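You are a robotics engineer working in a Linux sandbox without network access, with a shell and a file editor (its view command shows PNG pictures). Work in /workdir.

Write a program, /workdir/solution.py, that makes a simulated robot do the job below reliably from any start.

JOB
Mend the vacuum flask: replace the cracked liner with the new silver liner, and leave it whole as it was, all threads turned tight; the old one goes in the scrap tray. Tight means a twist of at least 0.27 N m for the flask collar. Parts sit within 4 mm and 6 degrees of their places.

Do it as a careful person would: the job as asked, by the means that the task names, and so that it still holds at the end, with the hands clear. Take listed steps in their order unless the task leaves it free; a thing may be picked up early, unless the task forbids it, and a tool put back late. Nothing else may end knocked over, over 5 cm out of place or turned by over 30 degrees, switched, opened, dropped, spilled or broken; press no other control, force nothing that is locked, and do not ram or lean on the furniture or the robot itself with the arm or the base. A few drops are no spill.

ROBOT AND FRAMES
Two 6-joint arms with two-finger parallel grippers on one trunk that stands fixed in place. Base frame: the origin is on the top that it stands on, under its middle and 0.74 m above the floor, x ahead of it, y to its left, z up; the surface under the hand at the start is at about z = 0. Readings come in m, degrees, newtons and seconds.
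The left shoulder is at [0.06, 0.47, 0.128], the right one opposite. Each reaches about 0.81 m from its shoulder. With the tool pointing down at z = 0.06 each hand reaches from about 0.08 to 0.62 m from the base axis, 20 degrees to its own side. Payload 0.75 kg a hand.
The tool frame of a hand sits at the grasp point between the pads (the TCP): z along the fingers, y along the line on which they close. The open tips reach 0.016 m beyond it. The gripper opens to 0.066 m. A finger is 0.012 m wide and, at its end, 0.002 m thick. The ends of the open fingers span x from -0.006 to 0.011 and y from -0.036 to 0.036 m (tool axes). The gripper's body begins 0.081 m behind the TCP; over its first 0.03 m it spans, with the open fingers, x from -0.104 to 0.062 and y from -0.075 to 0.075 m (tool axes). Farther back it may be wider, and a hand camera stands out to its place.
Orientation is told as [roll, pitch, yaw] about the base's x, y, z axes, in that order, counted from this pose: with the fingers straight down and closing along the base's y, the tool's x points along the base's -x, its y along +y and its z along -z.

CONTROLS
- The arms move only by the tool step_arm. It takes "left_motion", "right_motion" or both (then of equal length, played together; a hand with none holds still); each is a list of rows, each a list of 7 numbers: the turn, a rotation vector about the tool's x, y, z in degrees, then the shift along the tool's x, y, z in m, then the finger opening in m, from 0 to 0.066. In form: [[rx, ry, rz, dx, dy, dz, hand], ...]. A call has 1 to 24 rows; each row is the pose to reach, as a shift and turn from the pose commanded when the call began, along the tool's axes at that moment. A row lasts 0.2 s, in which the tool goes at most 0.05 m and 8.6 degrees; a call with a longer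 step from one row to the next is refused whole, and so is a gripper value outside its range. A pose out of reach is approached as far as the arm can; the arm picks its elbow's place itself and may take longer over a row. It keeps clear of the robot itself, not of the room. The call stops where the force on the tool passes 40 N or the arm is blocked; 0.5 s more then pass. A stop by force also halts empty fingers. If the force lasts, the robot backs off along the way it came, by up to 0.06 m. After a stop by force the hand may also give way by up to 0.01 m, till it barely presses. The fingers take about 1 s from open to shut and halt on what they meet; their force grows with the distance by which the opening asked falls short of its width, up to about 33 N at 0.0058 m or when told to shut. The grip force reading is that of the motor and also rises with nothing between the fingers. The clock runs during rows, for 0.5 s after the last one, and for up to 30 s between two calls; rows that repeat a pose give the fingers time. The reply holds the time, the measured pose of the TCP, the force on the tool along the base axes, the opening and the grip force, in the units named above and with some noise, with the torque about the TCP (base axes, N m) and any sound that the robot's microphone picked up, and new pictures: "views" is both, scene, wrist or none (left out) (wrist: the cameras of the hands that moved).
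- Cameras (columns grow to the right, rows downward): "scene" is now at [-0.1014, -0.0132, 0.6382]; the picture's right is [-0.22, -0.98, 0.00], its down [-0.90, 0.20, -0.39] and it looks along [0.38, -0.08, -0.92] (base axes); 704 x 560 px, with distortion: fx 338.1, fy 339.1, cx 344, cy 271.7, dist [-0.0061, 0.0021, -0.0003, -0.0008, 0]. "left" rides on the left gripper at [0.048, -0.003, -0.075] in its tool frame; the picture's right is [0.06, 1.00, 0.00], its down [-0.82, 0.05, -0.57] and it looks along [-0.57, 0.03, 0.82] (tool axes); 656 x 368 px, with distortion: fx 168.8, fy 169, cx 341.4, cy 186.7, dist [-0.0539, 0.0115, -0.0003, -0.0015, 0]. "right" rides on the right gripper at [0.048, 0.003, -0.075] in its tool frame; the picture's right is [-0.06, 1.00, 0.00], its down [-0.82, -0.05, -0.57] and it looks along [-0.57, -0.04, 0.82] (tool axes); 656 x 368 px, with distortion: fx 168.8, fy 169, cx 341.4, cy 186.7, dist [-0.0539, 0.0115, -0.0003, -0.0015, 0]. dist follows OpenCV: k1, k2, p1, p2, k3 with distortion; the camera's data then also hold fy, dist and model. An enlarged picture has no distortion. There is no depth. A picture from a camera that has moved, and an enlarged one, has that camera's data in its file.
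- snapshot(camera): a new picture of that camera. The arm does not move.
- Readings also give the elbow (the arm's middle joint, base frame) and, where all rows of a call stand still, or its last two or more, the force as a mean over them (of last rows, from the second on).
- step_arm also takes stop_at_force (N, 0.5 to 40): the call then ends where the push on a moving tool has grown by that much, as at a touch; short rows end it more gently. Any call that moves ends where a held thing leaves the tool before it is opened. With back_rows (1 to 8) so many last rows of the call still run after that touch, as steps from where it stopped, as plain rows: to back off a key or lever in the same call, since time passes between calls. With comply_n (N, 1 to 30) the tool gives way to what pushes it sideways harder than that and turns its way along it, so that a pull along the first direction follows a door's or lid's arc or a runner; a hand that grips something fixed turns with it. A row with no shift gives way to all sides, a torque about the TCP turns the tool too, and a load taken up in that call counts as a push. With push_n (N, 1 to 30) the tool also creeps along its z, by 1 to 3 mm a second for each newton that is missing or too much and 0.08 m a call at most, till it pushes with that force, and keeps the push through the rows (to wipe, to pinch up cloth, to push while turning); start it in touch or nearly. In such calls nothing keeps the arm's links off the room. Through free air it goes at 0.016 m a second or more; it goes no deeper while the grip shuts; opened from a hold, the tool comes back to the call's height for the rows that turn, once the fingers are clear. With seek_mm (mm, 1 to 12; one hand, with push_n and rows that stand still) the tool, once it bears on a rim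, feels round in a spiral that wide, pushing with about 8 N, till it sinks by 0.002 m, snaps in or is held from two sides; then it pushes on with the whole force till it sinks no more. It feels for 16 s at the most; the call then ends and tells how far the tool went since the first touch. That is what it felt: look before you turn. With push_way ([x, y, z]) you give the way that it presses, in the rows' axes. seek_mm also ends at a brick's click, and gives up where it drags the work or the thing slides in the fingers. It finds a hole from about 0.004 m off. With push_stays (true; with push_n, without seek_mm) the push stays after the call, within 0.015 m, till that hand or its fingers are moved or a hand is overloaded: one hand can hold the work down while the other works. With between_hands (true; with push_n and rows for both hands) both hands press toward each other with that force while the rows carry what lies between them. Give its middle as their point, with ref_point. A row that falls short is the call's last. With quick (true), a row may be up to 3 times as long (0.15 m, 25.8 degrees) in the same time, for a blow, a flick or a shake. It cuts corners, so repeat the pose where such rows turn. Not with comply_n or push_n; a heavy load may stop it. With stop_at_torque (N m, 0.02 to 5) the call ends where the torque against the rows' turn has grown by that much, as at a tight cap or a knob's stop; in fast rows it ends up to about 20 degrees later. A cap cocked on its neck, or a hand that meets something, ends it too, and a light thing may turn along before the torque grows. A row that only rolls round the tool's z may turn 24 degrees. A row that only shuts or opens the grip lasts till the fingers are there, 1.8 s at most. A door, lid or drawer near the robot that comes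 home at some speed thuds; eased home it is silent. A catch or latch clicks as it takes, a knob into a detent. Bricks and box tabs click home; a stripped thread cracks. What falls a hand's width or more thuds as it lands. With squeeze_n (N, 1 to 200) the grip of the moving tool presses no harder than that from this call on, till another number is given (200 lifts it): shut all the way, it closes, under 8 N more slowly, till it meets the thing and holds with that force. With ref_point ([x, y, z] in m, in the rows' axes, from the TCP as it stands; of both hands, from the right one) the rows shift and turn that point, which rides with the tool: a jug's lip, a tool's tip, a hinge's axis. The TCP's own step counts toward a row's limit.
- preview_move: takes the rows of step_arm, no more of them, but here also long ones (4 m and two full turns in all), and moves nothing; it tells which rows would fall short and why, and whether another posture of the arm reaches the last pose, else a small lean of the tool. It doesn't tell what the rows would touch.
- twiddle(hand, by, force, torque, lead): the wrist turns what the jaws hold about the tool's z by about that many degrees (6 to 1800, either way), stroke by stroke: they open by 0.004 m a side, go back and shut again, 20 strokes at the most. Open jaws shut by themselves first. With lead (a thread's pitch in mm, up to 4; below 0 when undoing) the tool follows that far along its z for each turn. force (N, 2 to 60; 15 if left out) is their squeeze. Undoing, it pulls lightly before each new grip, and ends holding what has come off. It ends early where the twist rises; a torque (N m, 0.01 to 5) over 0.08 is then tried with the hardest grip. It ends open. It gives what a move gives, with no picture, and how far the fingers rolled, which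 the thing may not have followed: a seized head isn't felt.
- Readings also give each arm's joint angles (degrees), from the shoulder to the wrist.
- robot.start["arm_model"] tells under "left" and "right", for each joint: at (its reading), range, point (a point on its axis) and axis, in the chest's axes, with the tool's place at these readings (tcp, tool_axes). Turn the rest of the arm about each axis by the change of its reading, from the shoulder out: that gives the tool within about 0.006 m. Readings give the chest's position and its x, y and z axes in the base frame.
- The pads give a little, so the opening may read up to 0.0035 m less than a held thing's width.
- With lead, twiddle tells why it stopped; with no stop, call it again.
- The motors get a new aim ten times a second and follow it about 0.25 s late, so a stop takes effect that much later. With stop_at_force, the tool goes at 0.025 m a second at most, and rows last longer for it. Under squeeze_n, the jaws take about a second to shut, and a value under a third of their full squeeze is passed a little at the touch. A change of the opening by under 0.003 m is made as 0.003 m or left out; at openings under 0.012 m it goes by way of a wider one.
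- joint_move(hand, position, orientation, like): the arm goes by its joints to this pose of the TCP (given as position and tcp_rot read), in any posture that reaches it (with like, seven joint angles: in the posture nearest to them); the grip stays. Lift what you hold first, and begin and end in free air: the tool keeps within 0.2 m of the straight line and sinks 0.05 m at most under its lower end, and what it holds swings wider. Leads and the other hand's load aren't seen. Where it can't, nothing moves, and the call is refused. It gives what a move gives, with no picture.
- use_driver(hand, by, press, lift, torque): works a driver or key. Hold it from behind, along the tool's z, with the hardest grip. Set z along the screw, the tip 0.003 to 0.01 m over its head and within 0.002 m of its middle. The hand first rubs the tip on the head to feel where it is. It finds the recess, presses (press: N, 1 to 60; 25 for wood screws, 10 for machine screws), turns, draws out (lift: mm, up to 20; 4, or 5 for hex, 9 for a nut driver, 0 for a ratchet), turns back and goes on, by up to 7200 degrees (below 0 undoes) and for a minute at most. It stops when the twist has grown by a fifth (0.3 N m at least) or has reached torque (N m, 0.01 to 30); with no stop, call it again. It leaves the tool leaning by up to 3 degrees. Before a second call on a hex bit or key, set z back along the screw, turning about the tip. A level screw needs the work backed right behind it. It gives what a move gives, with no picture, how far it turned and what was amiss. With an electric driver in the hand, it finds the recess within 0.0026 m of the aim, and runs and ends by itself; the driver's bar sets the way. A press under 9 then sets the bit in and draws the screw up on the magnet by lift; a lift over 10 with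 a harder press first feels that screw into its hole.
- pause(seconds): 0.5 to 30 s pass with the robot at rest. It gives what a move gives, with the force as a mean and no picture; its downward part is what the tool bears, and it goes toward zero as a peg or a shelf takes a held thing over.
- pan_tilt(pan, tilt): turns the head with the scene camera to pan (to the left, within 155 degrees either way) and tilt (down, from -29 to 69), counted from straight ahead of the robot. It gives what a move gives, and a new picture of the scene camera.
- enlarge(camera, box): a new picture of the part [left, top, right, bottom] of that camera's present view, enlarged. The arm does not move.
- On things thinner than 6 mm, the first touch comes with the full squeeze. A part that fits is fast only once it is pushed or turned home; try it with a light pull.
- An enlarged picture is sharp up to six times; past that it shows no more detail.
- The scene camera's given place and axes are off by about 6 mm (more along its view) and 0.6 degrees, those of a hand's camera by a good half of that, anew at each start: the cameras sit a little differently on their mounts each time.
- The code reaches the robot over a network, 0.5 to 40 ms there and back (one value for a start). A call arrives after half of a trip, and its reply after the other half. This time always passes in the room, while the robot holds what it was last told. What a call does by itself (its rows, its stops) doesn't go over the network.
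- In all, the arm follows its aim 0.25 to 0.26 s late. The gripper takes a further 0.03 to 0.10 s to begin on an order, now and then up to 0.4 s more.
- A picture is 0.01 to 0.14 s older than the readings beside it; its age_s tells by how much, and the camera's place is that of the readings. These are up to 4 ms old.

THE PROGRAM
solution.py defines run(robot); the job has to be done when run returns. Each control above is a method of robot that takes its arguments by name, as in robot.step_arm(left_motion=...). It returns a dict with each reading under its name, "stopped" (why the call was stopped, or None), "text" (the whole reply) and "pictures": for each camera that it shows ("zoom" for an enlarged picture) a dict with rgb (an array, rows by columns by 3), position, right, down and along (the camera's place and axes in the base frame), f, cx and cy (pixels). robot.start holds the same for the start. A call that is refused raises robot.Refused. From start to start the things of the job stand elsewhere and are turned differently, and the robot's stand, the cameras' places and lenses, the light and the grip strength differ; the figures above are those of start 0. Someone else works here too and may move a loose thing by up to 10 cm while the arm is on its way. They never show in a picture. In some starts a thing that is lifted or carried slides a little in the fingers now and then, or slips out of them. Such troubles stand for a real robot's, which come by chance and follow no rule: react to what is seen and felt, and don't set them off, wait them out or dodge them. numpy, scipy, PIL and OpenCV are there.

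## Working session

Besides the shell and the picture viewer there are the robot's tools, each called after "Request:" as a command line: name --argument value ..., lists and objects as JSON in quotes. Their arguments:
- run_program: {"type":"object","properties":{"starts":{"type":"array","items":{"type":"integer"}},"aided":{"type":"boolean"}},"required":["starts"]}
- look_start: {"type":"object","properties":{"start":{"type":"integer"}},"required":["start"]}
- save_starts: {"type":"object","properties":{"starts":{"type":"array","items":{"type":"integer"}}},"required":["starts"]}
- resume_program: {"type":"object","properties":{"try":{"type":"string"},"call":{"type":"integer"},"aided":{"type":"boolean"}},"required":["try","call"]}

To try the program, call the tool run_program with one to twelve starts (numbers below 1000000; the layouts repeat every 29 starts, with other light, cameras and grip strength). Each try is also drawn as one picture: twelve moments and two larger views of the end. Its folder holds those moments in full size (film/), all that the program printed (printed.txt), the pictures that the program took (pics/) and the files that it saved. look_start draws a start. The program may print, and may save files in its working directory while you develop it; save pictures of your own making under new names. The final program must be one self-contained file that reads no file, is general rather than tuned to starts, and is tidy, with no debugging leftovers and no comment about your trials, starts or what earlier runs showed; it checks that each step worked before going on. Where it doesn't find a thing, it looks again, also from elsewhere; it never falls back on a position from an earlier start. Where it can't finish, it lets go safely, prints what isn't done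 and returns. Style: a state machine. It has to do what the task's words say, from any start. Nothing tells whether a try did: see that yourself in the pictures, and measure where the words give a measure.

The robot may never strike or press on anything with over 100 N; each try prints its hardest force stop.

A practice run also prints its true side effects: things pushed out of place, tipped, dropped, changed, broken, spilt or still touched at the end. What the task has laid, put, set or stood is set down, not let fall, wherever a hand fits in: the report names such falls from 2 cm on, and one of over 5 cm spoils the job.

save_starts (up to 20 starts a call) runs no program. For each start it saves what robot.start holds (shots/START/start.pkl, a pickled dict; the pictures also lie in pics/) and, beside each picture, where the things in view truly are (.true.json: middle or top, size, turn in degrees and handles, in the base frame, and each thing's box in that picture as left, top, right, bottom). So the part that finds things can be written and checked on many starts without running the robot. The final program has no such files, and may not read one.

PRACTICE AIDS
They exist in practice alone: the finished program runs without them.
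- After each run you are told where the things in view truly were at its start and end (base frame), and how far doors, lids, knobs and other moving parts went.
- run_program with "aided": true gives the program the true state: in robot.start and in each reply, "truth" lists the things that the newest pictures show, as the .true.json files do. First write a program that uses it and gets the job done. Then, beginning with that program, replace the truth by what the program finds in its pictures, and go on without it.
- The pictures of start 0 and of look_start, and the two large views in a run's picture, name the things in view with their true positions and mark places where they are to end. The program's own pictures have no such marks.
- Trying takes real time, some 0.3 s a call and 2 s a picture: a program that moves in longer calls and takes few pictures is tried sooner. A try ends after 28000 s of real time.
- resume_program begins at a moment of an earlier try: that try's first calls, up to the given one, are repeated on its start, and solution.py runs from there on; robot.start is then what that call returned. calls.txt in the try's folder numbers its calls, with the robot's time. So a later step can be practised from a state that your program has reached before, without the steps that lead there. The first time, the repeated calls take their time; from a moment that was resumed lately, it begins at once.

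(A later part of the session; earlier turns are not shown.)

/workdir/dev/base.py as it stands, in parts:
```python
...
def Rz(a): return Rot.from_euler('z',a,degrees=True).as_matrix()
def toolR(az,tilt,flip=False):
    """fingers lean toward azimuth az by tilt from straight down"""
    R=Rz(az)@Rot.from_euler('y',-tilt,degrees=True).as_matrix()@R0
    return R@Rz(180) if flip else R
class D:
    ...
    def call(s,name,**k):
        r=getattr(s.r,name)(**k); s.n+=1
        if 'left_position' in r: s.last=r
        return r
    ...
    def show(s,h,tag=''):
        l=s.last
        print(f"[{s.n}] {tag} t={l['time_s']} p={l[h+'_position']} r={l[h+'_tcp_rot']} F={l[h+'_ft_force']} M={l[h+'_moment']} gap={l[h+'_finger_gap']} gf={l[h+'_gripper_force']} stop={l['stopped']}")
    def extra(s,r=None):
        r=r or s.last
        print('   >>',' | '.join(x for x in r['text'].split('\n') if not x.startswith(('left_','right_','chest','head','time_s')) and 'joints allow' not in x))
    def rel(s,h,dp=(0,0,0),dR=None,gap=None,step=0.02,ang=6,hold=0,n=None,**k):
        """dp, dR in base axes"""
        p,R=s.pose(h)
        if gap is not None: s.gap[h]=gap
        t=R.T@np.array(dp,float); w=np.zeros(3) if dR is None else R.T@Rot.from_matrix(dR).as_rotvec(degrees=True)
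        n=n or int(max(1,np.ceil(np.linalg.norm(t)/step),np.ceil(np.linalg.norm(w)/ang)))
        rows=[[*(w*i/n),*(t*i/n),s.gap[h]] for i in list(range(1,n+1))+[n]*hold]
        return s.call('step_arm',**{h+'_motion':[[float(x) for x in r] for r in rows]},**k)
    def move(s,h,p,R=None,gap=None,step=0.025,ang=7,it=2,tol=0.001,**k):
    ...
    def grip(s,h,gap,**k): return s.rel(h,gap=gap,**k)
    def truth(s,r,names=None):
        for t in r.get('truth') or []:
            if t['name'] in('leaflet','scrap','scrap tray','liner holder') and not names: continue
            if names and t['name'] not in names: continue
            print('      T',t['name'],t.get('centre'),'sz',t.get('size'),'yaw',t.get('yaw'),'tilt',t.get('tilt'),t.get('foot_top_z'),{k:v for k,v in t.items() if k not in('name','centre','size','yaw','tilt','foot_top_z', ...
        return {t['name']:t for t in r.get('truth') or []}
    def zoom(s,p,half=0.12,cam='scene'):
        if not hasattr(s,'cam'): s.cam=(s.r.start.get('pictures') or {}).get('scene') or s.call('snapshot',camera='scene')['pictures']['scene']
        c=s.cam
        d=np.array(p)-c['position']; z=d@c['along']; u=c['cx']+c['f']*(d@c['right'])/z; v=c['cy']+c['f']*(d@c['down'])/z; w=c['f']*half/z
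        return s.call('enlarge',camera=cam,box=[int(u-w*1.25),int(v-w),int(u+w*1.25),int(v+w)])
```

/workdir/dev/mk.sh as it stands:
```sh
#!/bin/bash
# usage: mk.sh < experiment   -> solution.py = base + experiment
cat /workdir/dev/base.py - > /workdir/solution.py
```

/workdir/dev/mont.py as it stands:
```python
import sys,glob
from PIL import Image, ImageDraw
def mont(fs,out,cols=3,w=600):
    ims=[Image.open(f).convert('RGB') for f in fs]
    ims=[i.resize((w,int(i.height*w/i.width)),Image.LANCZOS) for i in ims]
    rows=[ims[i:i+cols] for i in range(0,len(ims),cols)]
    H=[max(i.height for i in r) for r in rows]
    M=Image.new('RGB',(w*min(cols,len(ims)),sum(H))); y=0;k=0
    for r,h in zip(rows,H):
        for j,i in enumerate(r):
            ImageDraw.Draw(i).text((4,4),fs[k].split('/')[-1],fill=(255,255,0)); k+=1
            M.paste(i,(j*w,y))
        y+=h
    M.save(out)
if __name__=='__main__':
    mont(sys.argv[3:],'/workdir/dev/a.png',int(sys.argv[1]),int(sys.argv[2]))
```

View /workdir/dev/a.png

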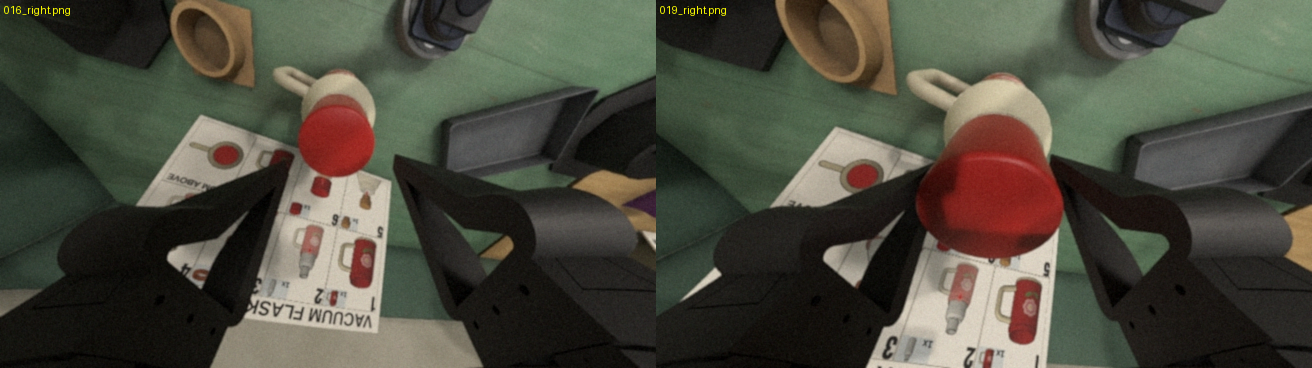

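Request:
resume_program --try "runs/004_start0" --call 10 --aided true

```text
start 0: the program ran to its end; ended at 27 s after 19 calls; force stops 0; side effects: vf cup is still touched; picture: runs/006_start0/film.png
truly, at the start (base frame, m): flask casing middle [0.126, -0.126, 0.068], turned -105.0 degrees; new silver liner middle [0.0, -0.33, 0.088], turned 3.0 degrees; flask collar middle [0.133, -0.102, 0.157], turned -105.0 degrees; flask cup middle [0.133, -0.102, 0.194], turned -105.0 degrees; scrap top [0.128, 0.231, 0.004], turned -60.0 degrees; leaflet middle [0.348, -0.162, 0.133], turned -99.0 degrees; liner holder middle [0.102, -0.3, 0.02], turned -90.0 degrees
truly, at the end (base frame, m): flask casing middle [0.15, -0.121, 0.068], turned -48.0 degrees; new silver liner middle [0.0, -0.33, 0.088], turned 3.0 degrees; flask collar middle [0.133, -0.102, 0.157], turned -48.0 degrees; flask cup middle [0.133, -0.102, 0.194], turned -47.0 degrees; scrap top [0.128, 0.231, 0.004], turned -60.0 degrees; leaflet middle [0.348, -0.162, 0.133], turned -99.0 degrees; liner holder middle [0.102, -0.3, 0.02], turned -90.0 degrees; scrap tray middle [0.128, 0.231, 0.02], turned -60.0 degrees
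05.0 tilt 0 [0.0, 0.135] 
      T new silver liner [0.0, -0.33, 0.088] sz [0.064, 0.064, 0.176] yaw 3.0 tilt 0 [0.0, 0.176] 
      T flask collar [0.133, -0.102, 0.157] sz [0.085, 0.083, 0.067] yaw -105.0 tilt 0 [0.123, 0.19] 
      T flask cup [0.133, -0.102, 0.194] sz [0.059, 0.058, 0.047] yaw -105.0 tilt 0 [0.17, 0.217] 
[12] grip t=20.2 p=[0.1342, -0.1036, 0.2137] r=[1.5, -0.9, 19.8] F=[0.0, -0.7, 7.9] M=[-0.15, 0.11, 0.0] gap=0.0575 gf=32.4 stop=None
   >> 
      T flask casing [0.126, -0.126, 0.068] sz [0.132, 0.082, 0.135] yaw -105.0 tilt 0 [0.0, 0.136] 
      T new silver liner [0.0, -0.33, 0.088] sz [0.064, 0.064, 0.176] yaw 3.0 tilt 0 [0.0, 0.176] 
      T flask collar [0.133, -0.101, 0.157] sz [0.085, 0.083, 0.067] yaw -105.0 tilt 0 [0.123, 0.191] 
      T flask cup [0.133, -0.101, 0.194] sz [0.059, 0.058, 0.047] yaw -105.0 tilt 0 [0.17, 0.218] 
[14] lift t=22.2 p=[0.1338, -0.1052, 0.2243] r=[0.9, -0.5, 19.8] F=[-1.5, -8.3, -8.6] M=[0.23, -0.05, 0.03] gap=0.0575 gf=33.1 stop=None
   >> 
      T flask casing [0.125, -0.129, 0.079] sz [0.132, 0.082, 0.135] yaw -105.0 tilt 1 [0.01, 0.148] 
      T new silver liner [0.0, -0.33, 0.088] sz [0.064, 0.064, 0.176] yaw 3.0 tilt 0 [0.0, 0.176] 
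      T flask collar [0.132, -0.103, 0.168] sz [0.085, 0.083, 0.067] yaw -105.0 tilt 1 [0.133, 0.202] 
      T flask cup [0.132, -0.102, 0.205] sz [0.059, 0.058, 0.047] yaw -105.0 tilt 1 [0.181, 0.229] 
[16] down t=24.2 p=[0.1337, -0.1035, 0.2136] r=[1.3, -0.8, 19.8] F=[1.6, 2.3, 13.3] M=[-0.57, 0.15, 0.05] gap=0.0575 gf=33.0 stop=None
   >> 
      T flask casing [0.126, -0.126, 0.068] sz [0.132, 0.082, 0.135] yaw -105.0 tilt 1 [0.0, 0.136] 
      T new silver liner [0.0, -0.33, 0.088] sz [0.064, 0.064, 0.176] yaw 3.0 tilt 0 [0.0, 0.176] 
      T flask collar [0.132, -0.101, 0.157] sz [0.085, 0.083, 0.067] yaw -105.0 tilt 1 [0.123, 0.191] 
      T flask cup [0.132, -0.1, 0.194] sz [0.059, 0.058, 0.047] yaw -105.0 tilt 1 [0.17, 0.218] 
[18] turn t=26.8 p=[0.1313, -0.1025, 0.2129] r=[1.7, -1.7, 78.8] F=[-2.2, -3.0, 0.4] M=[0.45, 0.32, -0.11] gap=0.0574 gf=32.9 stop=None
   >> 
      T flask casing [0.15, -0.121, 0.068] sz [0.132, 0.082, 0.135] yaw -48.0 tilt 0 [0.0, 0.136] 
      T new silver liner [0.0, -0.33, 0.088] sz [0.064, 0.064, 0.176] yaw 3.0 tilt 0 [0.0, 0.176] 
      T flask collar [0.133, -0.102, 0.157] sz [0.085, 0.083, 0.067] yaw -48.0 tilt 0 [0.123, 0.191] 
      T flask cup [0.133, -0.102, 0.194] sz [0.059, 0.058, 0.047] yaw -47.0 tilt 0 [0.17, 0.218]
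```

```bash
cd /workdir; head -14 runs/006_start0/printed.txt; python3 dev/mont.py 3 600 $(ls runs/006_start0/pics/*.png | tail -7 | grep -v scene)
```

```text
[1]   mv t=12.3 p=[0.1321, -0.1027, 0.2597] r=[0.0, 0.1, 20.6] F=[0.2, -1.0, -4.8] M=[0.21, -0.03, -0.01] gap=0.066 gf=0.0 stop=None
[2]   mv t=13.0 p=[0.1322, -0.1025, 0.2612] r=[0.1, 0.0, 20.2] F=[-1.5, -2.3, -4.6] M=[0.23, -0.02, 0.01] gap=0.066 gf=0.1 stop=None
[2]  t=13.0 p=[0.1322, -0.1025, 0.2612] r=[0.1, 0.0, 20.2] F=[-1.5, -2.3, -4.6] M=[0.23, -0.02, 0.01] gap=0.066 gf=0.1 stop=None
[3]  t=13.9 p=[0.1323, -0.1009, 0.2541] r=[0.3, -0.1, 20.1] F=[1.6, 8.5, 4.1] M=[-0.22, 0.06, 0.02] gap=0.066 gf=0.1 stop=None
[4]  t=14.9 p=[0.1323, -0.1009, 0.2422] r=[0.1, 0.1, 20.1] F=[1.6, 8.0, 4.1] M=[-0.24, 0.05, 0.01] gap=0.066 gf=0.0 stop=None
[5]  t=15.8 p=[0.1331, -0.1005, 0.2333] r=[0.1, 0.0, 20.0] F=[1.8, 8.7, 4.3] M=[-0.2, 0.07, 0.04] gap=0.066 gf=0.1 stop=None
[6]  t=16.7 p=[0.1331, -0.1012, 0.2306] r=[1.0, -0.5, 20.0] F=[-0.5, 6.7, 11.1] M=[-0.52, -0.02, -0.04] gap=0.066 gf=0.0 stop=None
[7]  t=17.7 p=[0.1329, -0.102, 0.2309] r=[2.3, -1.4, 20.0] F=[0.0, 5.1, 21.2] M=[-0.83, 0.03, -0.03] gap=0.0659 gf=0.1 stop=None
[8]  t=18.6 p=[0.1337, -0.1037, 0.2142] r=[1.5, -0.9, 19.8] F=[0.1, 2.0, 3.3] M=[-0.21, 0.04, -0.01] gap=0.066 gf=0.2 stop=None
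      T flask casing [0.126, -0.126, 0.068] sz [0.132, 0.082, 0.135] yaw -105.0 tilt 0 [0.0, 0.135] 
      T new silver liner [0.0, -0.33, 0.088] sz [0.064, 0.064, 0.176] yaw 3.0 tilt 0 [0.0, 0.176] 
      T flask collar [0.133, -0.102, 0.157] sz [0.085, 0.083, 0.067] yaw -105.0 tilt 0 [0.123, 0.19] 
      T flask cup [0.133, -0.102, 0.194] sz [0.059, 0.058, 0.047] yaw -105.0 tilt 0 [0.17, 0.217] 
[12] grip t=20.2 p=[0.1342, -0.1036, 0.2137] r=[1.5, -0.9, 19.8] F=[0.0, -0.7, 7.9] M=[-0.15, 0.11, 0.0] gap=0.0575 gf=32.4 stop=None
```

View /workdir/dev/a.png

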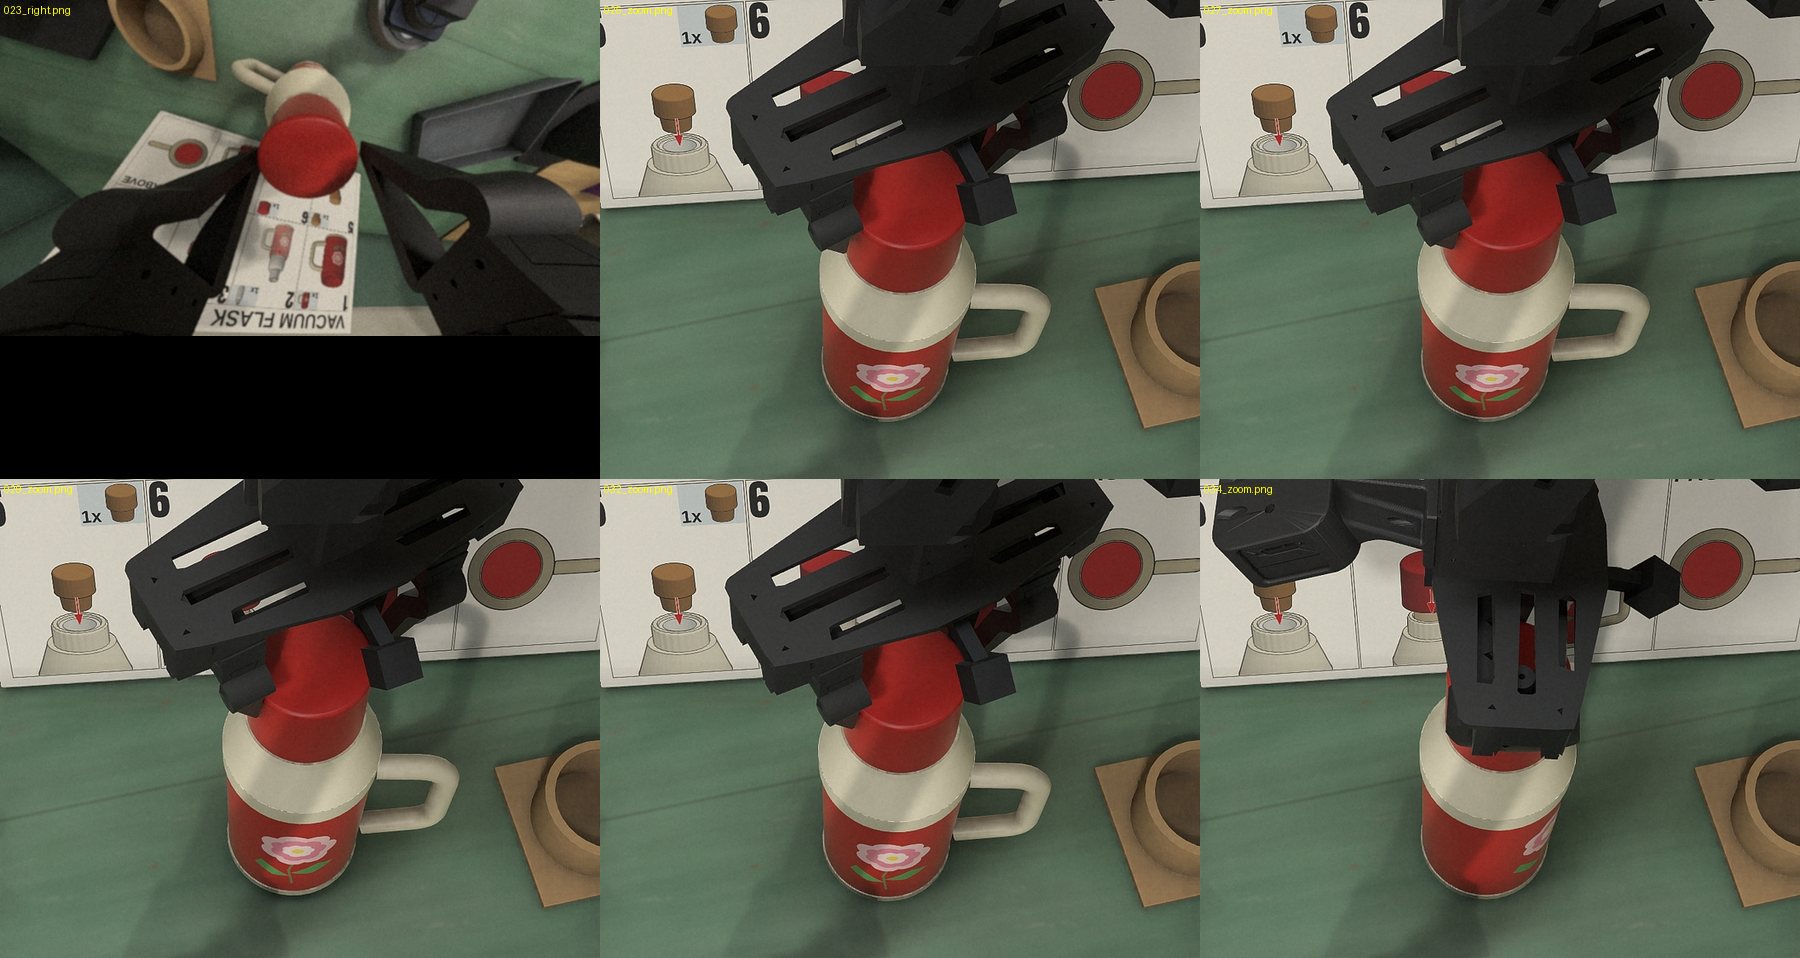

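```bash
cd /workdir; cat runs/006_start0/calls.txt | tail -4; dev/mk.sh <<'E'
def run(robot):
    d=D(robot); h='right'; d.gap[h]=0; L='left'
    c=np.array([0.15,-0.09,0])
    d.rel(h,[0,0,0.018],step=0.005)
    d.move(h,c+[0,0,0.222],toolR(79+70,0),it=1)
    d.move(h,c+[0,0,0.222],toolR(79+147,0),it=2); d.show(h)
    d.rel(h,[0,0,-0.016],step=0.004); d.show(h)
    T=d.truth(d.zoom(c+[0,0,0.12],0.15))
    hd=np.array(T['flask casing']['handles'][0]); c=np.array(T['flask cup']['centre']); c[2]=0
    az=T['flask casing']['yaw']; u=Rz(az)@[1,0,0]
    R=toolR(az+180,60); p=c+u*0.078+[0,0,0.085]
    d.move(L,[0.25,0.33,0.28],toolR(-40,25),it=1); d.show(L)
    d.move(L,p-R[:,2]*0.08,R,it=2); d.show(L)
    d.call('snapshot',camera=L)
    d.move(L,p,R,it=2,step=0.015); d.show(L)
    d.call('snapshot',camera=L)
    d.grip(L,0); d.show(L)
    d.call('snapshot',camera=L)
    d.truth(d.call('snapshot',camera='scene'),['flask casing','flask cup'])
    for i in range(3):
        d.rel(h,dR=Rz(-25)); d.show(h,'cw'); d.extra()
        d.truth(d.zoom(c+[0,0,0.12],0.15),['flask casing','flask cup'])
E
```

```text
26 24.2 s step_arm
27 24.2 s enlarge
28 26.8 s step_arm
29 26.8 s enlarge
```

Request:
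resume_program --try "runs/006_start0" --call 28 --aided true

```text
start 0: the program ran to its end; ended at 50 s after 22 calls; force stops 0; side effects: vf cup is still touched; vf case is still touched; picture: runs/007_start0/film.png
truly, at the start (base frame, m): flask casing middle [0.126, -0.126, 0.068], turned -105.0 degrees; new silver liner middle [0.0, -0.33, 0.088], turned 3.0 degrees; flask collar middle [0.133, -0.102, 0.157], turned -105.0 degrees; flask cup middle [0.133, -0.102, 0.194], turned -105.0 degrees; scrap top [0.128, 0.231, 0.004], turned -60.0 degrees; leaflet middle [0.348, -0.162, 0.133], turned -99.0 degrees; liner holder middle [0.102, -0.3, 0.02], turned -90.0 degrees
truly, at the end (base frame, m): flask casing middle [0.148, -0.055, 0.069], turned 86.0 degrees; new silver liner middle [0.0, -0.33, 0.088], turned 3.0 degrees; flask collar middle [0.148, -0.082, 0.157], turned 86.0 degrees; flask cup middle [0.149, -0.083, 0.196], turned 40.0 degrees; scrap top [0.128, 0.231, 0.004], turned -60.0 degrees; leaflet middle [0.348, -0.162, 0.133], turned -99.0 degrees; scrap tray middle [0.128, 0.231, 0.02], turned -60.0 degrees; liner holder middle [0.102, -0.3, 0.02], turned -90.0 degrees
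[4]  t=34.2 p=[0.1505, -0.0888, 0.2218] r=[0.2, -0.3, -134.0] F=[0.7, 2.9, -0.6] M=[-0.26, 0.1, -0.04] gap=0.0574 gf=33.4 stop=None
[5]  t=35.7 p=[0.1529, -0.0878, 0.2138] r=[-0.1, 1.0, -133.8] F=[4.2, 6.3, 14.5] M=[-0.46, -0.02, 0.01] gap=0.0574 gf=32.3 stop=None
      T flask casing [0.161, -0.055, 0.069] sz [0.132, 0.082, 0.135] yaw 99.0 tilt 3 [0.0, 0.139] 
      T new silver liner [0.0, -0.33, 0.088] sz [0.064, 0.064, 0.176] yaw 3.0 tilt 0 [0.0, 0.176] 
      T flask collar [0.161, -0.08, 0.158] sz [0.085, 0.083, 0.067] yaw 99.0 tilt 3 [0.123, 0.194] 
      T flask cup [0.159, -0.081, 0.195] sz [0.059, 0.058, 0.047] yaw 100.0 tilt 3 [0.17, 0.22] 
[8]  t=38.2 p=[0.2502, 0.33, 0.2803] r=[0.6, -24.4, -39.8] F=[5.2, -2.7, 4.8] M=[0.05, 0.13, -0.05] gap=0.066 gf=0.1 stop=None
[10]  t=42.3 p=[0.1352, 0.0637, 0.1255] r=[0.3, -60.2, -81.1] F=[-0.6, 5.3, 0.5] M=[-0.11, -0.05, -0.01] gap=0.066 gf=0.0 stop=None
[12]  t=44.1 p=[0.1468, -0.0036, 0.0851] r=[0.2, -59.9, -80.9] F=[-0.6, 6.6, 2.5] M=[0.18, -0.02, -0.03] gap=0.066 gf=0.0 stop=None
[14]  t=45.5 p=[0.1471, -0.0053, 0.0849] r=[1.4, -59.9, -82.3] F=[0.0, 7.9, 0.5] M=[-0.18, -0.2, -0.08] gap=0.0104 gf=33.0 stop=None
      T flask casing [0.159, -0.055, 0.069] sz [0.132, 0.082, 0.135] yaw 99.0 tilt 2 [0.0, 0.138] 
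      T flask cup [0.158, -0.081, 0.195] sz [0.059, 0.058, 0.047] yaw 100.0 tilt 2 [0.17, 0.22] 
[17] cw t=47.1 p=[0.1432, -0.0861, 0.2123] r=[-1.0, 0.6, -155.1] F=[-2.8, 0.3, 4.4] M=[0.14, 0.03, 0.7] gap=0.0574 gf=32.3 stop=None
   >> 
      T flask casing [0.15, -0.054, 0.068] sz [0.132, 0.082, 0.135] yaw 87.0 tilt 0 [0.0, 0.136] 
      T flask cup [0.149, -0.08, 0.194] sz [0.059, 0.058, 0.047] yaw 79.0 tilt 1 [0.17, 0.218] 
[19] cw t=48.7 p=[0.1442, -0.0866, 0.2121] r=[-0.8, 0.7, 179.0] F=[-2.3, -3.1, -1.1] M=[0.18, 0.02, 0.48] gap=0.0574 gf=32.5 stop=None
   >> 
      T flask casing [0.148, -0.055, 0.069] sz [0.132, 0.082, 0.135] yaw 85.0 tilt 1 [0.0, 0.138] 
      T flask cup [0.147, -0.082, 0.194] sz [0.059, 0.058, 0.047] yaw 65.0 tilt 1 [0.17, 0.219] 
[21] cw t=50.3 p=[0.1463, -0.0879, 0.2132] r=[-0.9, 0.8, 152.2] F=[-3.8, -3.1, 5.3] M=[0.15, 0.12, 0.06] gap=0.0571 gf=31.5 stop=None
   >> heard: pop
      T flask casing [0.148, -0.055, 0.069] sz [0.132, 0.082, 0.135] yaw 86.0 tilt 1 [0.0, 0.138] 
      T flask cup [0.149, -0.083, 0.196] sz [0.059, 0.058, 0.047] yaw 40.0 tilt 2 [0.171, 0.221]
```

```bash
cd /workdir; ls runs/007_start0/pics/*.png | tail -9; python3 dev/mont.py 3 600 $(ls runs/007_start0/pics/*.png | tail -7 | sed '5d'); tail -2 runs/007_start0/calls.txt; dev/mk.sh <<'E'
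def run(robot):
    d=D(robot); h='right'; d.gap[h]=0; L='left'; d.gap[L]=0
    c=np.array([0.148,-0.082,0])
    for i in range(4):
        d.rel(h,[0,0,0.012],step=0.004); d.show(h,'up'); d.extra()
        d.truth(d.zoom(c+[0,0,0.15],0.12),['flask casing','flask cup'])
    d.move(h,[0.2,-0.25,0.27],toolR(60,0),it=1)
    d.truth(d.zoom(c+[0,0,0.18],0.05),['flask stopper','flask cork','flask cup'])
    r=d.zoom(c+[0,0,0.12],0.12); d.truth(r)
E
```

```text
runs/007_start0/pics/042_scene.png
runs/007_start0/pics/043_zoom.png
runs/007_start0/pics/048_left.png
runs/007_start0/pics/050_left.png
runs/007_start0/pics/052_left.png
runs/007_start0/pics/053_scene.png
runs/007_start0/pics/055_zoom.png
runs/007_start0/pics/057_zoom.png
runs/007_start0/pics/059_zoom.png
49 50.3 s step_arm
50 50.4 s enlarge
```

View /workdir/dev/a.png

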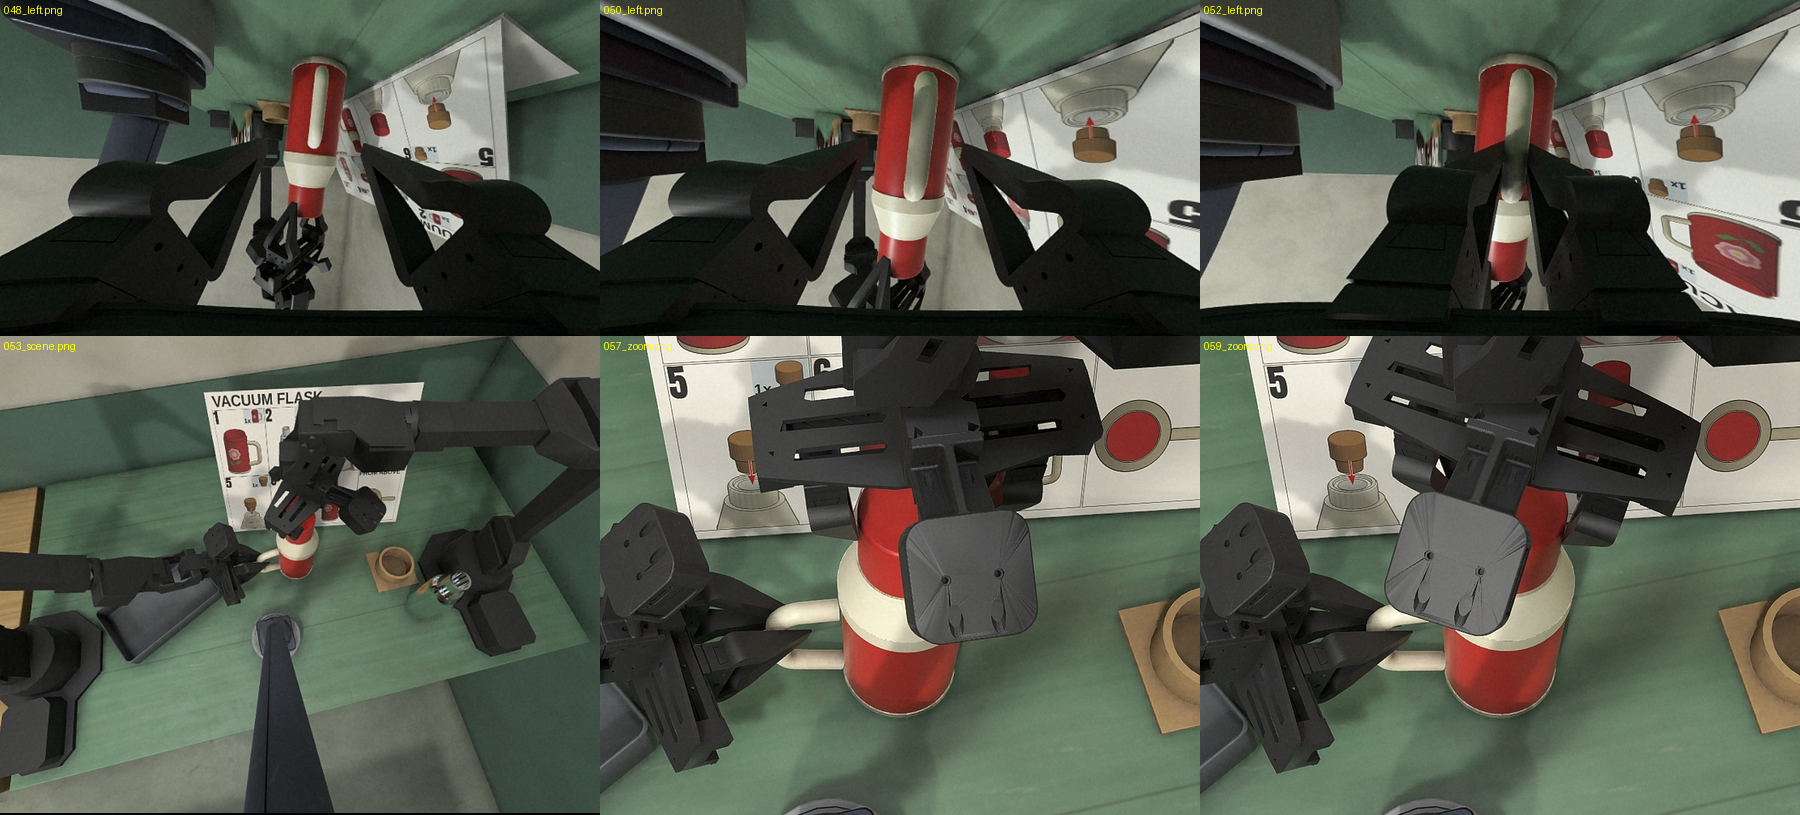

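Request:
resume_program --try "runs/007_start0" --call 50 --aided true

```text
start 0: the program ran to its end; ended at 59 s after 12 calls; force stops 0; side effects: vf cup is still touched; vf case is still touched; picture: runs/008_start0/film.png
truly, at the start (base frame, m): flask casing middle [0.126, -0.126, 0.068], turned -105.0 degrees; new silver liner middle [0.0, -0.33, 0.088], turned 3.0 degrees; flask collar middle [0.133, -0.102, 0.157], turned -105.0 degrees; flask cup middle [0.133, -0.102, 0.194], turned -105.0 degrees; scrap top [0.128, 0.231, 0.004], turned -60.0 degrees; leaflet middle [0.348, -0.162, 0.133], turned -99.0 degrees; liner holder middle [0.102, -0.3, 0.02], turned -90.0 degrees
truly, at the end (base frame, m): flask casing middle [0.147, -0.056, 0.069], turned 87.0 degrees; new silver liner middle [0.0, -0.33, 0.088], turned 3.0 degrees; cork middle [0.147, -0.084, 0.191], turned 86.0 degrees; flask collar middle [0.147, -0.083, 0.157], turned 87.0 degrees; flask cup middle [0.207, -0.245, 0.25], turned -48.0 degrees; cracked liner middle [0.146, -0.083, 0.101], turned 86.0 degrees; scrap top [0.128, 0.231, 0.004], turned -60.0 degrees; leaflet middle [0.348, -0.162, 0.133], turned -99.0 degrees; scrap tray middle [0.128, 0.231, 0.02], turned -60.0 degrees; liner holder middle [0.102, -0.3, 0.02], turned -90.0 degrees
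[1] up t=51.5 p=[0.1468, -0.0886, 0.2192] r=[-0.3, 1.1, 151.9] F=[-2.2, -6.4, -6.2] M=[0.29, 0.01, 0.04] gap=0.0571 gf=31.4 stop=None
   >> 
      T flask casing [0.148, -0.056, 0.069] sz [0.132, 0.082, 0.135] yaw 87.0 tilt 2 [0.0, 0.138] 
      T flask cup [0.149, -0.084, 0.202] sz [0.059, 0.058, 0.047] yaw 40.0 tilt 2 [0.177, 0.226] 
[4] up t=52.8 p=[0.148, -0.0893, 0.2313] r=[-0.3, 1.3, 151.6] F=[-2.4, -8.1, -5.2] M=[0.21, 0.04, 0.03] gap=0.0571 gf=32.3 stop=None
   >> 
      T flask casing [0.147, -0.056, 0.069] sz [0.132, 0.082, 0.135] yaw 87.0 tilt 1 [0.0, 0.138] 
      T flask cup [0.151, -0.085, 0.214] sz [0.059, 0.058, 0.047] yaw 39.0 tilt 2 [0.189, 0.238] 
[6] up t=54.1 p=[0.1489, -0.0897, 0.2432] r=[-0.2, 1.4, 151.5] F=[-2.5, -7.7, -5.8] M=[0.23, 0.0, 0.01] gap=0.0571 gf=32.1 stop=None
   >> 
      T flask casing [0.147, -0.056, 0.069] sz [0.132, 0.082, 0.135] yaw 87.0 tilt 1 [0.0, 0.138] 
      T flask cup [0.151, -0.085, 0.226] sz [0.059, 0.058, 0.047] yaw 39.0 tilt 2 [0.201, 0.25] 
[8] up t=55.5 p=[0.1488, -0.0902, 0.2563] r=[-0.3, 1.4, 151.4] F=[-1.9, -7.6, -5.2] M=[0.24, 0.0, 0.0] gap=0.0571 gf=31.7 stop=None
   >> 
      T flask casing [0.147, -0.056, 0.069] sz [0.132, 0.082, 0.135] yaw 87.0 tilt 1 [0.0, 0.138] 
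      T flask cup [0.151, -0.086, 0.239] sz [0.059, 0.058, 0.047] yaw 39.0 tilt 2 [0.214, 0.263] 
      T flask cup [0.207, -0.245, 0.25] sz [0.059, 0.058, 0.047] yaw -48.0 tilt 4 [0.224, 0.276] 
      T flask casing [0.147, -0.056, 0.069] sz [0.132, 0.082, 0.135] yaw 87.0 tilt 1 [0.0, 0.138] 
      T new silver liner [0.0, -0.33, 0.088] sz [0.064, 0.064, 0.176] yaw 3.0 tilt 0 [0.0, 0.176] 
      T cork [0.147, -0.084, 0.191] sz [0.035, 0.035, 0.036] yaw 86.0 tilt 1 [0.172, 0.209] 
      T flask collar [0.147, -0.083, 0.157] sz [0.085, 0.083, 0.067] yaw 87.0 tilt 1 [0.123, 0.192] 
      T flask cup [0.207, -0.245, 0.25] sz [0.059, 0.058, 0.047] yaw -48.0 tilt 4 [0.224, 0.276] 
      T cracked liner [0.146, -0.083, 0.101] sz [0.064, 0.064, 0.176] yaw 86.0 tilt 1 [0.012, 0.19]
```

```bash
cd /workdir; python3 dev/mont.py 2 704 $(ls runs/008_start0/pics/*.png | tail -2); tail -1 runs/008_start0/calls.txt
```

```text
62 59.1 s enlarge
```

View /workdir/dev/a.png

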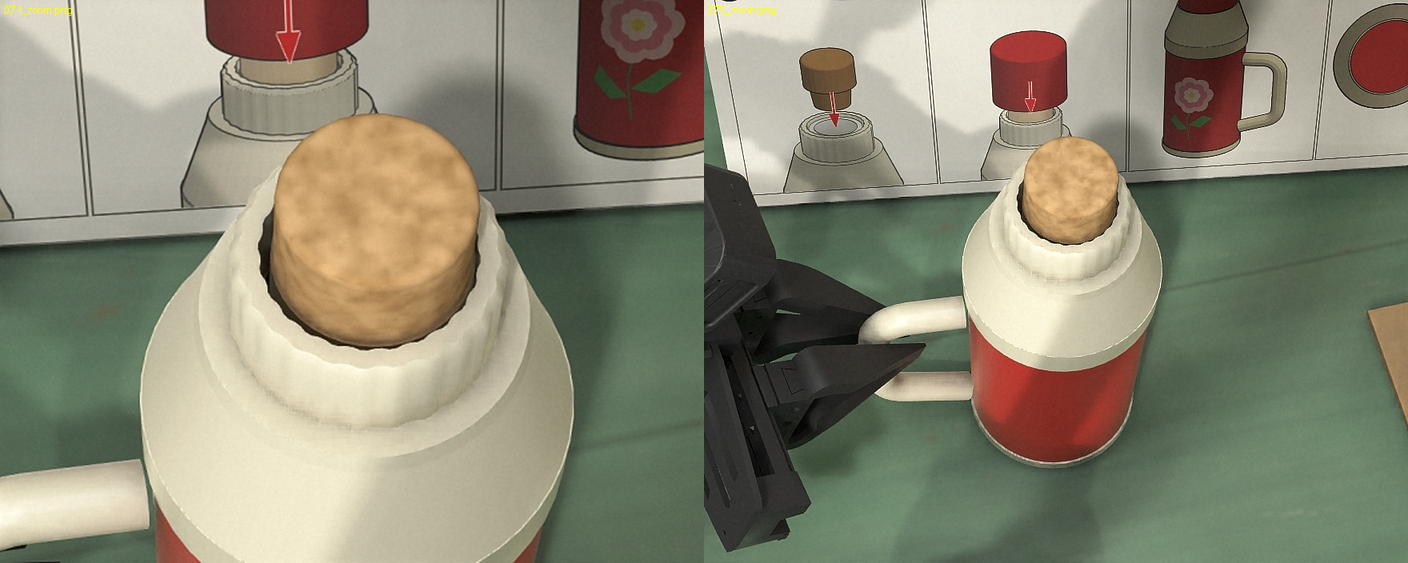

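```bash
cd /workdir; dev/mk.sh <<'E'
def run(robot):
    d=D(robot); h='right'; d.gap[h]=0; L='left'; d.gap[L]=0
    c=np.array([0.146,-0.086,0]); N=['flask casing','cork','flask collar']
    d.move(h,[0.28,-0.47,0.27],toolR(0,0),it=1)
    d.move(h,[0.28,-0.47,0.06],toolR(0,0),it=2)
    d.move(h,[0.28,-0.47,0.039],toolR(0,0),it=1,step=0.004); d.show(h,'cup down')
    d.grip(h,0.066); d.extra()
    d.move(h,[0.28,-0.47,0.11],it=1); d.truth(d.call('snapshot',camera=h),['flask cup'])
    d.move(h,[0.26,-0.45,0.28],it=1)
    d.move(h,c+[0,0,0.26],toolR(0,0),it=2)
    d.call('snapshot',camera=h)
    d.move(h,c+[0,0,0.209],toolR(0,0),it=2,step=0.008); d.show(h)
    d.call('snapshot',camera=h)
    d.grip(h,0); d.show(h,'cork')
    for i in range(6):
        d.rel(h,[0,0,0.008],step=0.004); d.show(h,'up'); d.extra()
        if i in(1,3,5): d.truth(d.zoom(c+[0,0,0.15],0.12),N)
    d.show(L)
E
```

```text
(no output)
```

Request:
resume_program --try "runs/008_start0" --call 62 --aided true

```text
start 0: the program ran to its end; ended at 86 s after 25 calls; force stops 0; side effects: vf cork is still touched; vf case is still touched; picture: runs/009_start0/film.png
truly, at the start (base frame, m): flask casing middle [0.126, -0.126, 0.068], turned -105.0 degrees; new silver liner middle [0.0, -0.33, 0.088], turned 3.0 degrees; flask collar middle [0.133, -0.102, 0.157], turned -105.0 degrees; flask cup middle [0.133, -0.102, 0.194], turned -105.0 degrees; scrap top [0.128, 0.231, 0.004], turned -60.0 degrees; leaflet middle [0.348, -0.162, 0.133], turned -99.0 degrees; liner holder middle [0.102, -0.3, 0.02], turned -90.0 degrees
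truly, at the end (base frame, m): flask casing middle [0.145, -0.057, 0.068], turned 87.0 degrees; new silver liner middle [0.0, -0.33, 0.088], turned 3.0 degrees; cork middle [0.145, -0.085, 0.231], turned 86.0 degrees; flask collar middle [0.145, -0.083, 0.157], turned 87.0 degrees; flask cup middle [0.28, -0.473, 0.024], turned -109.0 degrees; cracked liner middle [0.145, -0.083, 0.101], turned 86.0 degrees; scrap top [0.128, 0.231, 0.004], turned -60.0 degrees; leaflet middle [0.348, -0.162, 0.133], turned -99.0 degrees; scrap tray middle [0.128, 0.231, 0.02], turned -60.0 degrees; liner holder middle [0.102, -0.3, 0.02], turned -90.0 degrees
 F=[0.8, 0.1, 15.2] M=[0.12, 0.56, 0.03] gap=0.0566 gf=29.8 stop=None
   >> 
      T flask cup [0.28, -0.473, 0.024] sz [0.059, 0.058, 0.047] yaw -109.0 tilt 0 [0.0, 0.047] 
[13]  t=77.8 p=[0.1469, -0.0854, 0.2055] r=[-0.5, 0.3, 0.1] F=[1.4, 9.0, 2.3] M=[-0.25, 0.03, 0.0] gap=0.066 gf=0.2 stop=None
[15] cork t=79.5 p=[0.1462, -0.0866, 0.2055] r=[-0.4, 0.2, 0.1] F=[0.8, 4.1, 0.5] M=[-0.24, -0.01, 0.02] gap=0.0484 gf=32.8 stop=None
[16] up t=81.0 p=[0.1458, -0.0877, 0.2123] r=[-0.3, 0.2, 0.1] F=[-1.1, -0.8, -0.7] M=[0.09, -0.02, -0.02] gap=0.0331 gf=32.8 stop=stopped in row 2 (right hand): the held thing left the tool; the commanded pose is now the measured one
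   >> stopped in row 2 (right hand): the held thing left the tool; the commanded pose is now the measured one
[17] up t=81.9 p=[0.1457, -0.0885, 0.2177] r=[-0.5, 0.3, 0.1] F=[-1.2, -5.6, -4.4] M=[0.23, -0.07, -0.02] gap=0.0331 gf=33.0 stop=None
   >> 
      T flask casing [0.145, -0.057, 0.068] sz [0.132, 0.082, 0.135] yaw 87.0 tilt 1 [0.0, 0.137] 
      T cork [0.145, -0.084, 0.197] sz [0.035, 0.035, 0.036] yaw 86.0 tilt 1 [0.178, 0.215] 
      T flask collar [0.145, -0.083, 0.157] sz [0.085, 0.083, 0.067] yaw 87.0 tilt 1 [0.123, 0.192] 
[20] up t=83.0 p=[0.1455, -0.0883, 0.2259] r=[-0.5, 0.3, 0.1] F=[-1.3, -5.9, -5.1] M=[0.22, -0.07, 0.01] gap=0.0331 gf=33.1 stop=None
   >> 
[21] up t=83.9 p=[0.1458, -0.0887, 0.2349] r=[-0.5, 0.3, 0.1] F=[-2.0, -6.1, -4.7] M=[0.22, -0.07, -0.01] gap=0.0331 gf=32.3 stop=None
   >> 
      T flask casing [0.145, -0.057, 0.068] sz [0.132, 0.082, 0.135] yaw 87.0 tilt 1 [0.0, 0.137] 
      T cork [0.145, -0.084, 0.214] sz [0.035, 0.035, 0.036] yaw 86.0 tilt 1 [0.196, 0.232] 
      T flask collar [0.145, -0.083, 0.157] sz [0.085, 0.083, 0.067] yaw 87.0 tilt 1 [0.123, 0.192] 
[23] up t=84.9 p=[0.1458, -0.0889, 0.243] r=[-0.4, 0.3, 0.1] F=[-2.0, -6.3, -5.2] M=[0.23, -0.08, -0.03] gap=0.0331 gf=32.9 stop=None
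   >> 
[24] up t=85.8 p=[0.1459, -0.0892, 0.2519] r=[-0.3, 0.2, 0.1] F=[-1.6, -6.9, -5.8] M=[0.18, -0.07, -0.03] gap=0.0331 gf=33.5 stop=None
   >> 
      T flask casing [0.145, -0.057, 0.068] sz [0.132, 0.082, 0.135] yaw 87.0 tilt 1 [0.0, 0.137] 
      T cork [0.145, -0.085, 0.231] sz [0.035, 0.035, 0.036] yaw 86.0 tilt 1 [0.212, 0.249] 
      T flask collar [0.145, -0.083, 0.157] sz [0.085, 0.083, 0.067] yaw 87.0 tilt 1 [0.123, 0.192] 
[25]  t=85.8 p=[0.1466, -0.0076, 0.085] r=[1.3, -60.1, -82.2] F=[-0.6, 0.0, -0.4] M=[-0.21, -0.07, -0.01] gap=0.0098 gf=32.9 stop=None
```

```bash
cd /workdir; tail -1 runs/009_start0/calls.txt; dev/mk.sh <<'E'
def run(robot):
    d=D(robot); h='right'; d.gap[h]=0; L='left'; d.gap[L]=0
    c=np.array([0.146,-0.087,0]); N=['flask casing','flask collar']
    d.move(h,[0.28,-0.57,0.27],toolR(0,0),it=1)
    d.zoom(c+[0,0,0.18],0.05)
    d.move(h,[0.28,-0.57,0.06],toolR(0,0),it=2)
    d.move(h,[0.28,-0.57,0.038],toolR(0,0),it=1,step=0.004); d.show(h,'cork down')
    d.grip(h,0.05); d.extra()
    d.move(h,[0.28,-0.57,0.09],it=1); d.truth(d.call('snapshot',camera=h),['cork'])
    d.move(h,[0.26,-0.5,0.28],it=1,gap=0.066)
    d.move(h,c+[0,0,0.23],toolR(0,0),it=2)
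    d.call('enlarge',camera=h,box=[240,50,440,210])
    d.move(h,c+[0,0,0.191],toolR(0,0),it=2,step=0.008); d.show(h)
    d.grip(h,0); d.show(h,'collar')
    for i in range(7):
        d.rel(h,dR=Rz(30)); d.show(h,'ccw'); d.extra()
        if i in(0,1,3,6): d.truth(d.call('snapshot',camera=h),N)
    d.show(L)
E
```

```text
87 85.9 s enlarge
```

Request:
resume_program --try "runs/009_start0" --call 87 --aided true

```text
start 0: the program ran to its end; ended at 120 s after 27 calls; force stops 0; side effects: vf collar is still touched; vf case is still touched; picture: runs/010_start0/film.png
truly, at the start (base frame, m): flask casing middle [0.126, -0.126, 0.068], turned -105.0 degrees; new silver liner middle [0.0, -0.33, 0.088], turned 3.0 degrees; flask collar middle [0.133, -0.102, 0.157], turned -105.0 degrees; flask cup middle [0.133, -0.102, 0.194], turned -105.0 degrees; scrap top [0.128, 0.231, 0.004], turned -60.0 degrees; leaflet middle [0.348, -0.162, 0.133], turned -99.0 degrees; liner holder middle [0.102, -0.3, 0.02], turned -90.0 degrees
truly, at the end (base frame, m): flask casing middle [0.15, -0.056, 0.069], turned 92.0 degrees; new silver liner middle [0.0, -0.33, 0.088], turned 3.0 degrees; rubber seal middle [0.151, -0.082, 0.161], turned 91.0 degrees; cork middle [0.275, -0.573, 0.018], turned 88.0 degrees; flask collar middle [0.151, -0.081, 0.16], turned -64.0 degrees; flask cup middle [0.28, -0.473, 0.024], turned -109.0 degrees; cracked liner middle [0.151, -0.082, 0.101], turned 91.0 degrees; scrap top [0.128, 0.231, 0.004], turned -60.0 degrees; leaflet middle [0.348, -0.162, 0.133], turned -99.0 degrees; scrap tray middle [0.128, 0.231, 0.02], turned -60.0 degrees; liner holder middle [0.102, -0.3, 0.02], turned -90.0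 degrees
[6] cork down t=95.4 p=[0.2803, -0.5701, 0.0378] r=[-0.1, 0.0, -0.1] F=[2.2, 1.1, 6.4] M=[0.16, 0.22, 0.0] gap=0.0331 gf=33.1 stop=None
   >> 
      T cork [0.275, -0.573, 0.018] sz [0.035, 0.035, 0.036] yaw 88.0 tilt 0 [0.0, 0.036] 
[15]  t=107.0 p=[0.1457, -0.0862, 0.1887] r=[0.0, 0.1, -0.1] F=[0.9, 3.5, 2.1] M=[-0.15, 0.05, 0.02] gap=0.066 gf=0.2 stop=None
[16] collar t=108.6 p=[0.1459, -0.086, 0.1882] r=[0.1, 0.2, -0.1] F=[-0.5, 1.7, 1.9] M=[0.28, -0.08, 0.0] gap=0.0488 gf=33.0 stop=None
[17] ccw t=110.2 p=[0.1463, -0.0854, 0.1886] r=[0.4, 0.0, 28.8] F=[0.4, 4.6, 1.5] M=[0.5, 0.26, -0.21] gap=0.049 gf=33.2 stop=None
   >> 
      T flask casing [0.146, -0.057, 0.068] sz [0.132, 0.082, 0.135] yaw 91.0 tilt 1 [0.0, 0.136] 
      T flask collar [0.146, -0.083, 0.157] sz [0.085, 0.083, 0.067] yaw 115.0 tilt 1 [0.123, 0.191] 
[19] ccw t=111.8 p=[0.144, -0.0846, 0.189] r=[0.6, -0.2, 59.5] F=[-1.5, 0.7, -5.6] M=[0.79, 0.25, -0.07] gap=0.049 gf=32.9 stop=None
   >> 
      T flask casing [0.146, -0.057, 0.069] sz [0.132, 0.082, 0.135] yaw 91.0 tilt 1 [0.0, 0.137] 
      T flask collar [0.145, -0.083, 0.158] sz [0.085, 0.083, 0.067] yaw 146.0 tilt 1 [0.123, 0.192] 
[21] ccw t=113.3 p=[0.1432, -0.085, 0.1895] r=[0.6, -0.3, 89.6] F=[-1.0, 0.7, -2.1] M=[0.5, 0.21, -0.09] gap=0.049 gf=33.0 stop=None
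   >> 
[22] ccw t=114.9 p=[0.1435, -0.0859, 0.19] r=[0.6, -0.2, 119.5] F=[-1.8, -2.3, -4.3] M=[0.48, 0.02, -0.08] gap=0.049 gf=32.6 stop=None
   >> 
      T flask casing [0.147, -0.057, 0.069] sz [0.132, 0.082, 0.135] yaw 91.0 tilt 1 [0.0, 0.138] 
      T flask collar [0.147, -0.084, 0.159] sz [0.085, 0.083, 0.067] yaw -153.0 tilt 1 [0.124, 0.193] 
[24] ccw t=116.5 p=[0.145, -0.0868, 0.1904] r=[0.5, 0.0, 149.5] F=[-0.8, -2.0, -2.0] M=[0.71, -0.27, -0.12] gap=0.0488 gf=32.5 stop=None
   >> 
[25] ccw t=118.0 p=[0.1455, -0.0863, 0.1912] r=[0.4, -0.1, 179.5] F=[-1.2, -1.3, -2.3] M=[0.86, -0.13, -0.12] gap=0.0488 gf=33.5 stop=None
   >> 
[26] ccw t=119.5 p=[0.1454, -0.0862, 0.1914] r=[0.4, -0.2, -150.9] F=[0.1, 0.1, 0.2] M=[0.74, 0.23, -0.06] gap=0.049 gf=33.1 stop=None
   >> 
      T flask casing [0.15, -0.056, 0.069] sz [0.132, 0.082, 0.135] yaw 92.0 tilt 0 [0.001, 0.137] 
      T flask collar [0.151, -0.081, 0.16] sz [0.085, 0.083, 0.067] yaw -64.0 tilt 0 [0.126, 0.194] 
[27]  t=119.5 p=[0.1463, -0.0077, 0.0841] r=[1.4, -59.8, -82.4] F=[-0.6, -1.5, -2.2] M=[-0.12, -0.16, 0.1] gap=0.0098 gf=33.6 stop=None
```

```bash
cd /workdir; tail -1 runs/010_start0/calls.txt; dev/mk.sh <<'E'
def run(robot):
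    d=D(robot); h='right'; d.gap[h]=0; L='left'; d.gap[L]=0
    c=np.array([0.146,-0.087,0]); N=['flask casing','flask collar']
    def T():
        r=d.call('snapshot',camera=h); t={x['name']:x for x in r['truth']}
        print('     ',[(k[6:],t[k]['centre'],t[k]['yaw'],t[k]['tilt']) for k in N if k in t])
    for k in range(2):
        d.grip(h,0.062); d.rel(h,dR=Rz(-120),ang=15); d.rel(h,dR=Rz(-120),ang=15); d.grip(h,0); d.show(h,'regrip')
        for i in range(4):
            d.rel(h,[0,0,0.002],dR=Rz(60),ang=12); d.show(h,'ccw'); 
            if d.last['text'].count('heard'): d.extra()
            T()
    d.show(L)
E
```

```text
114 119.5 s snapshot
```

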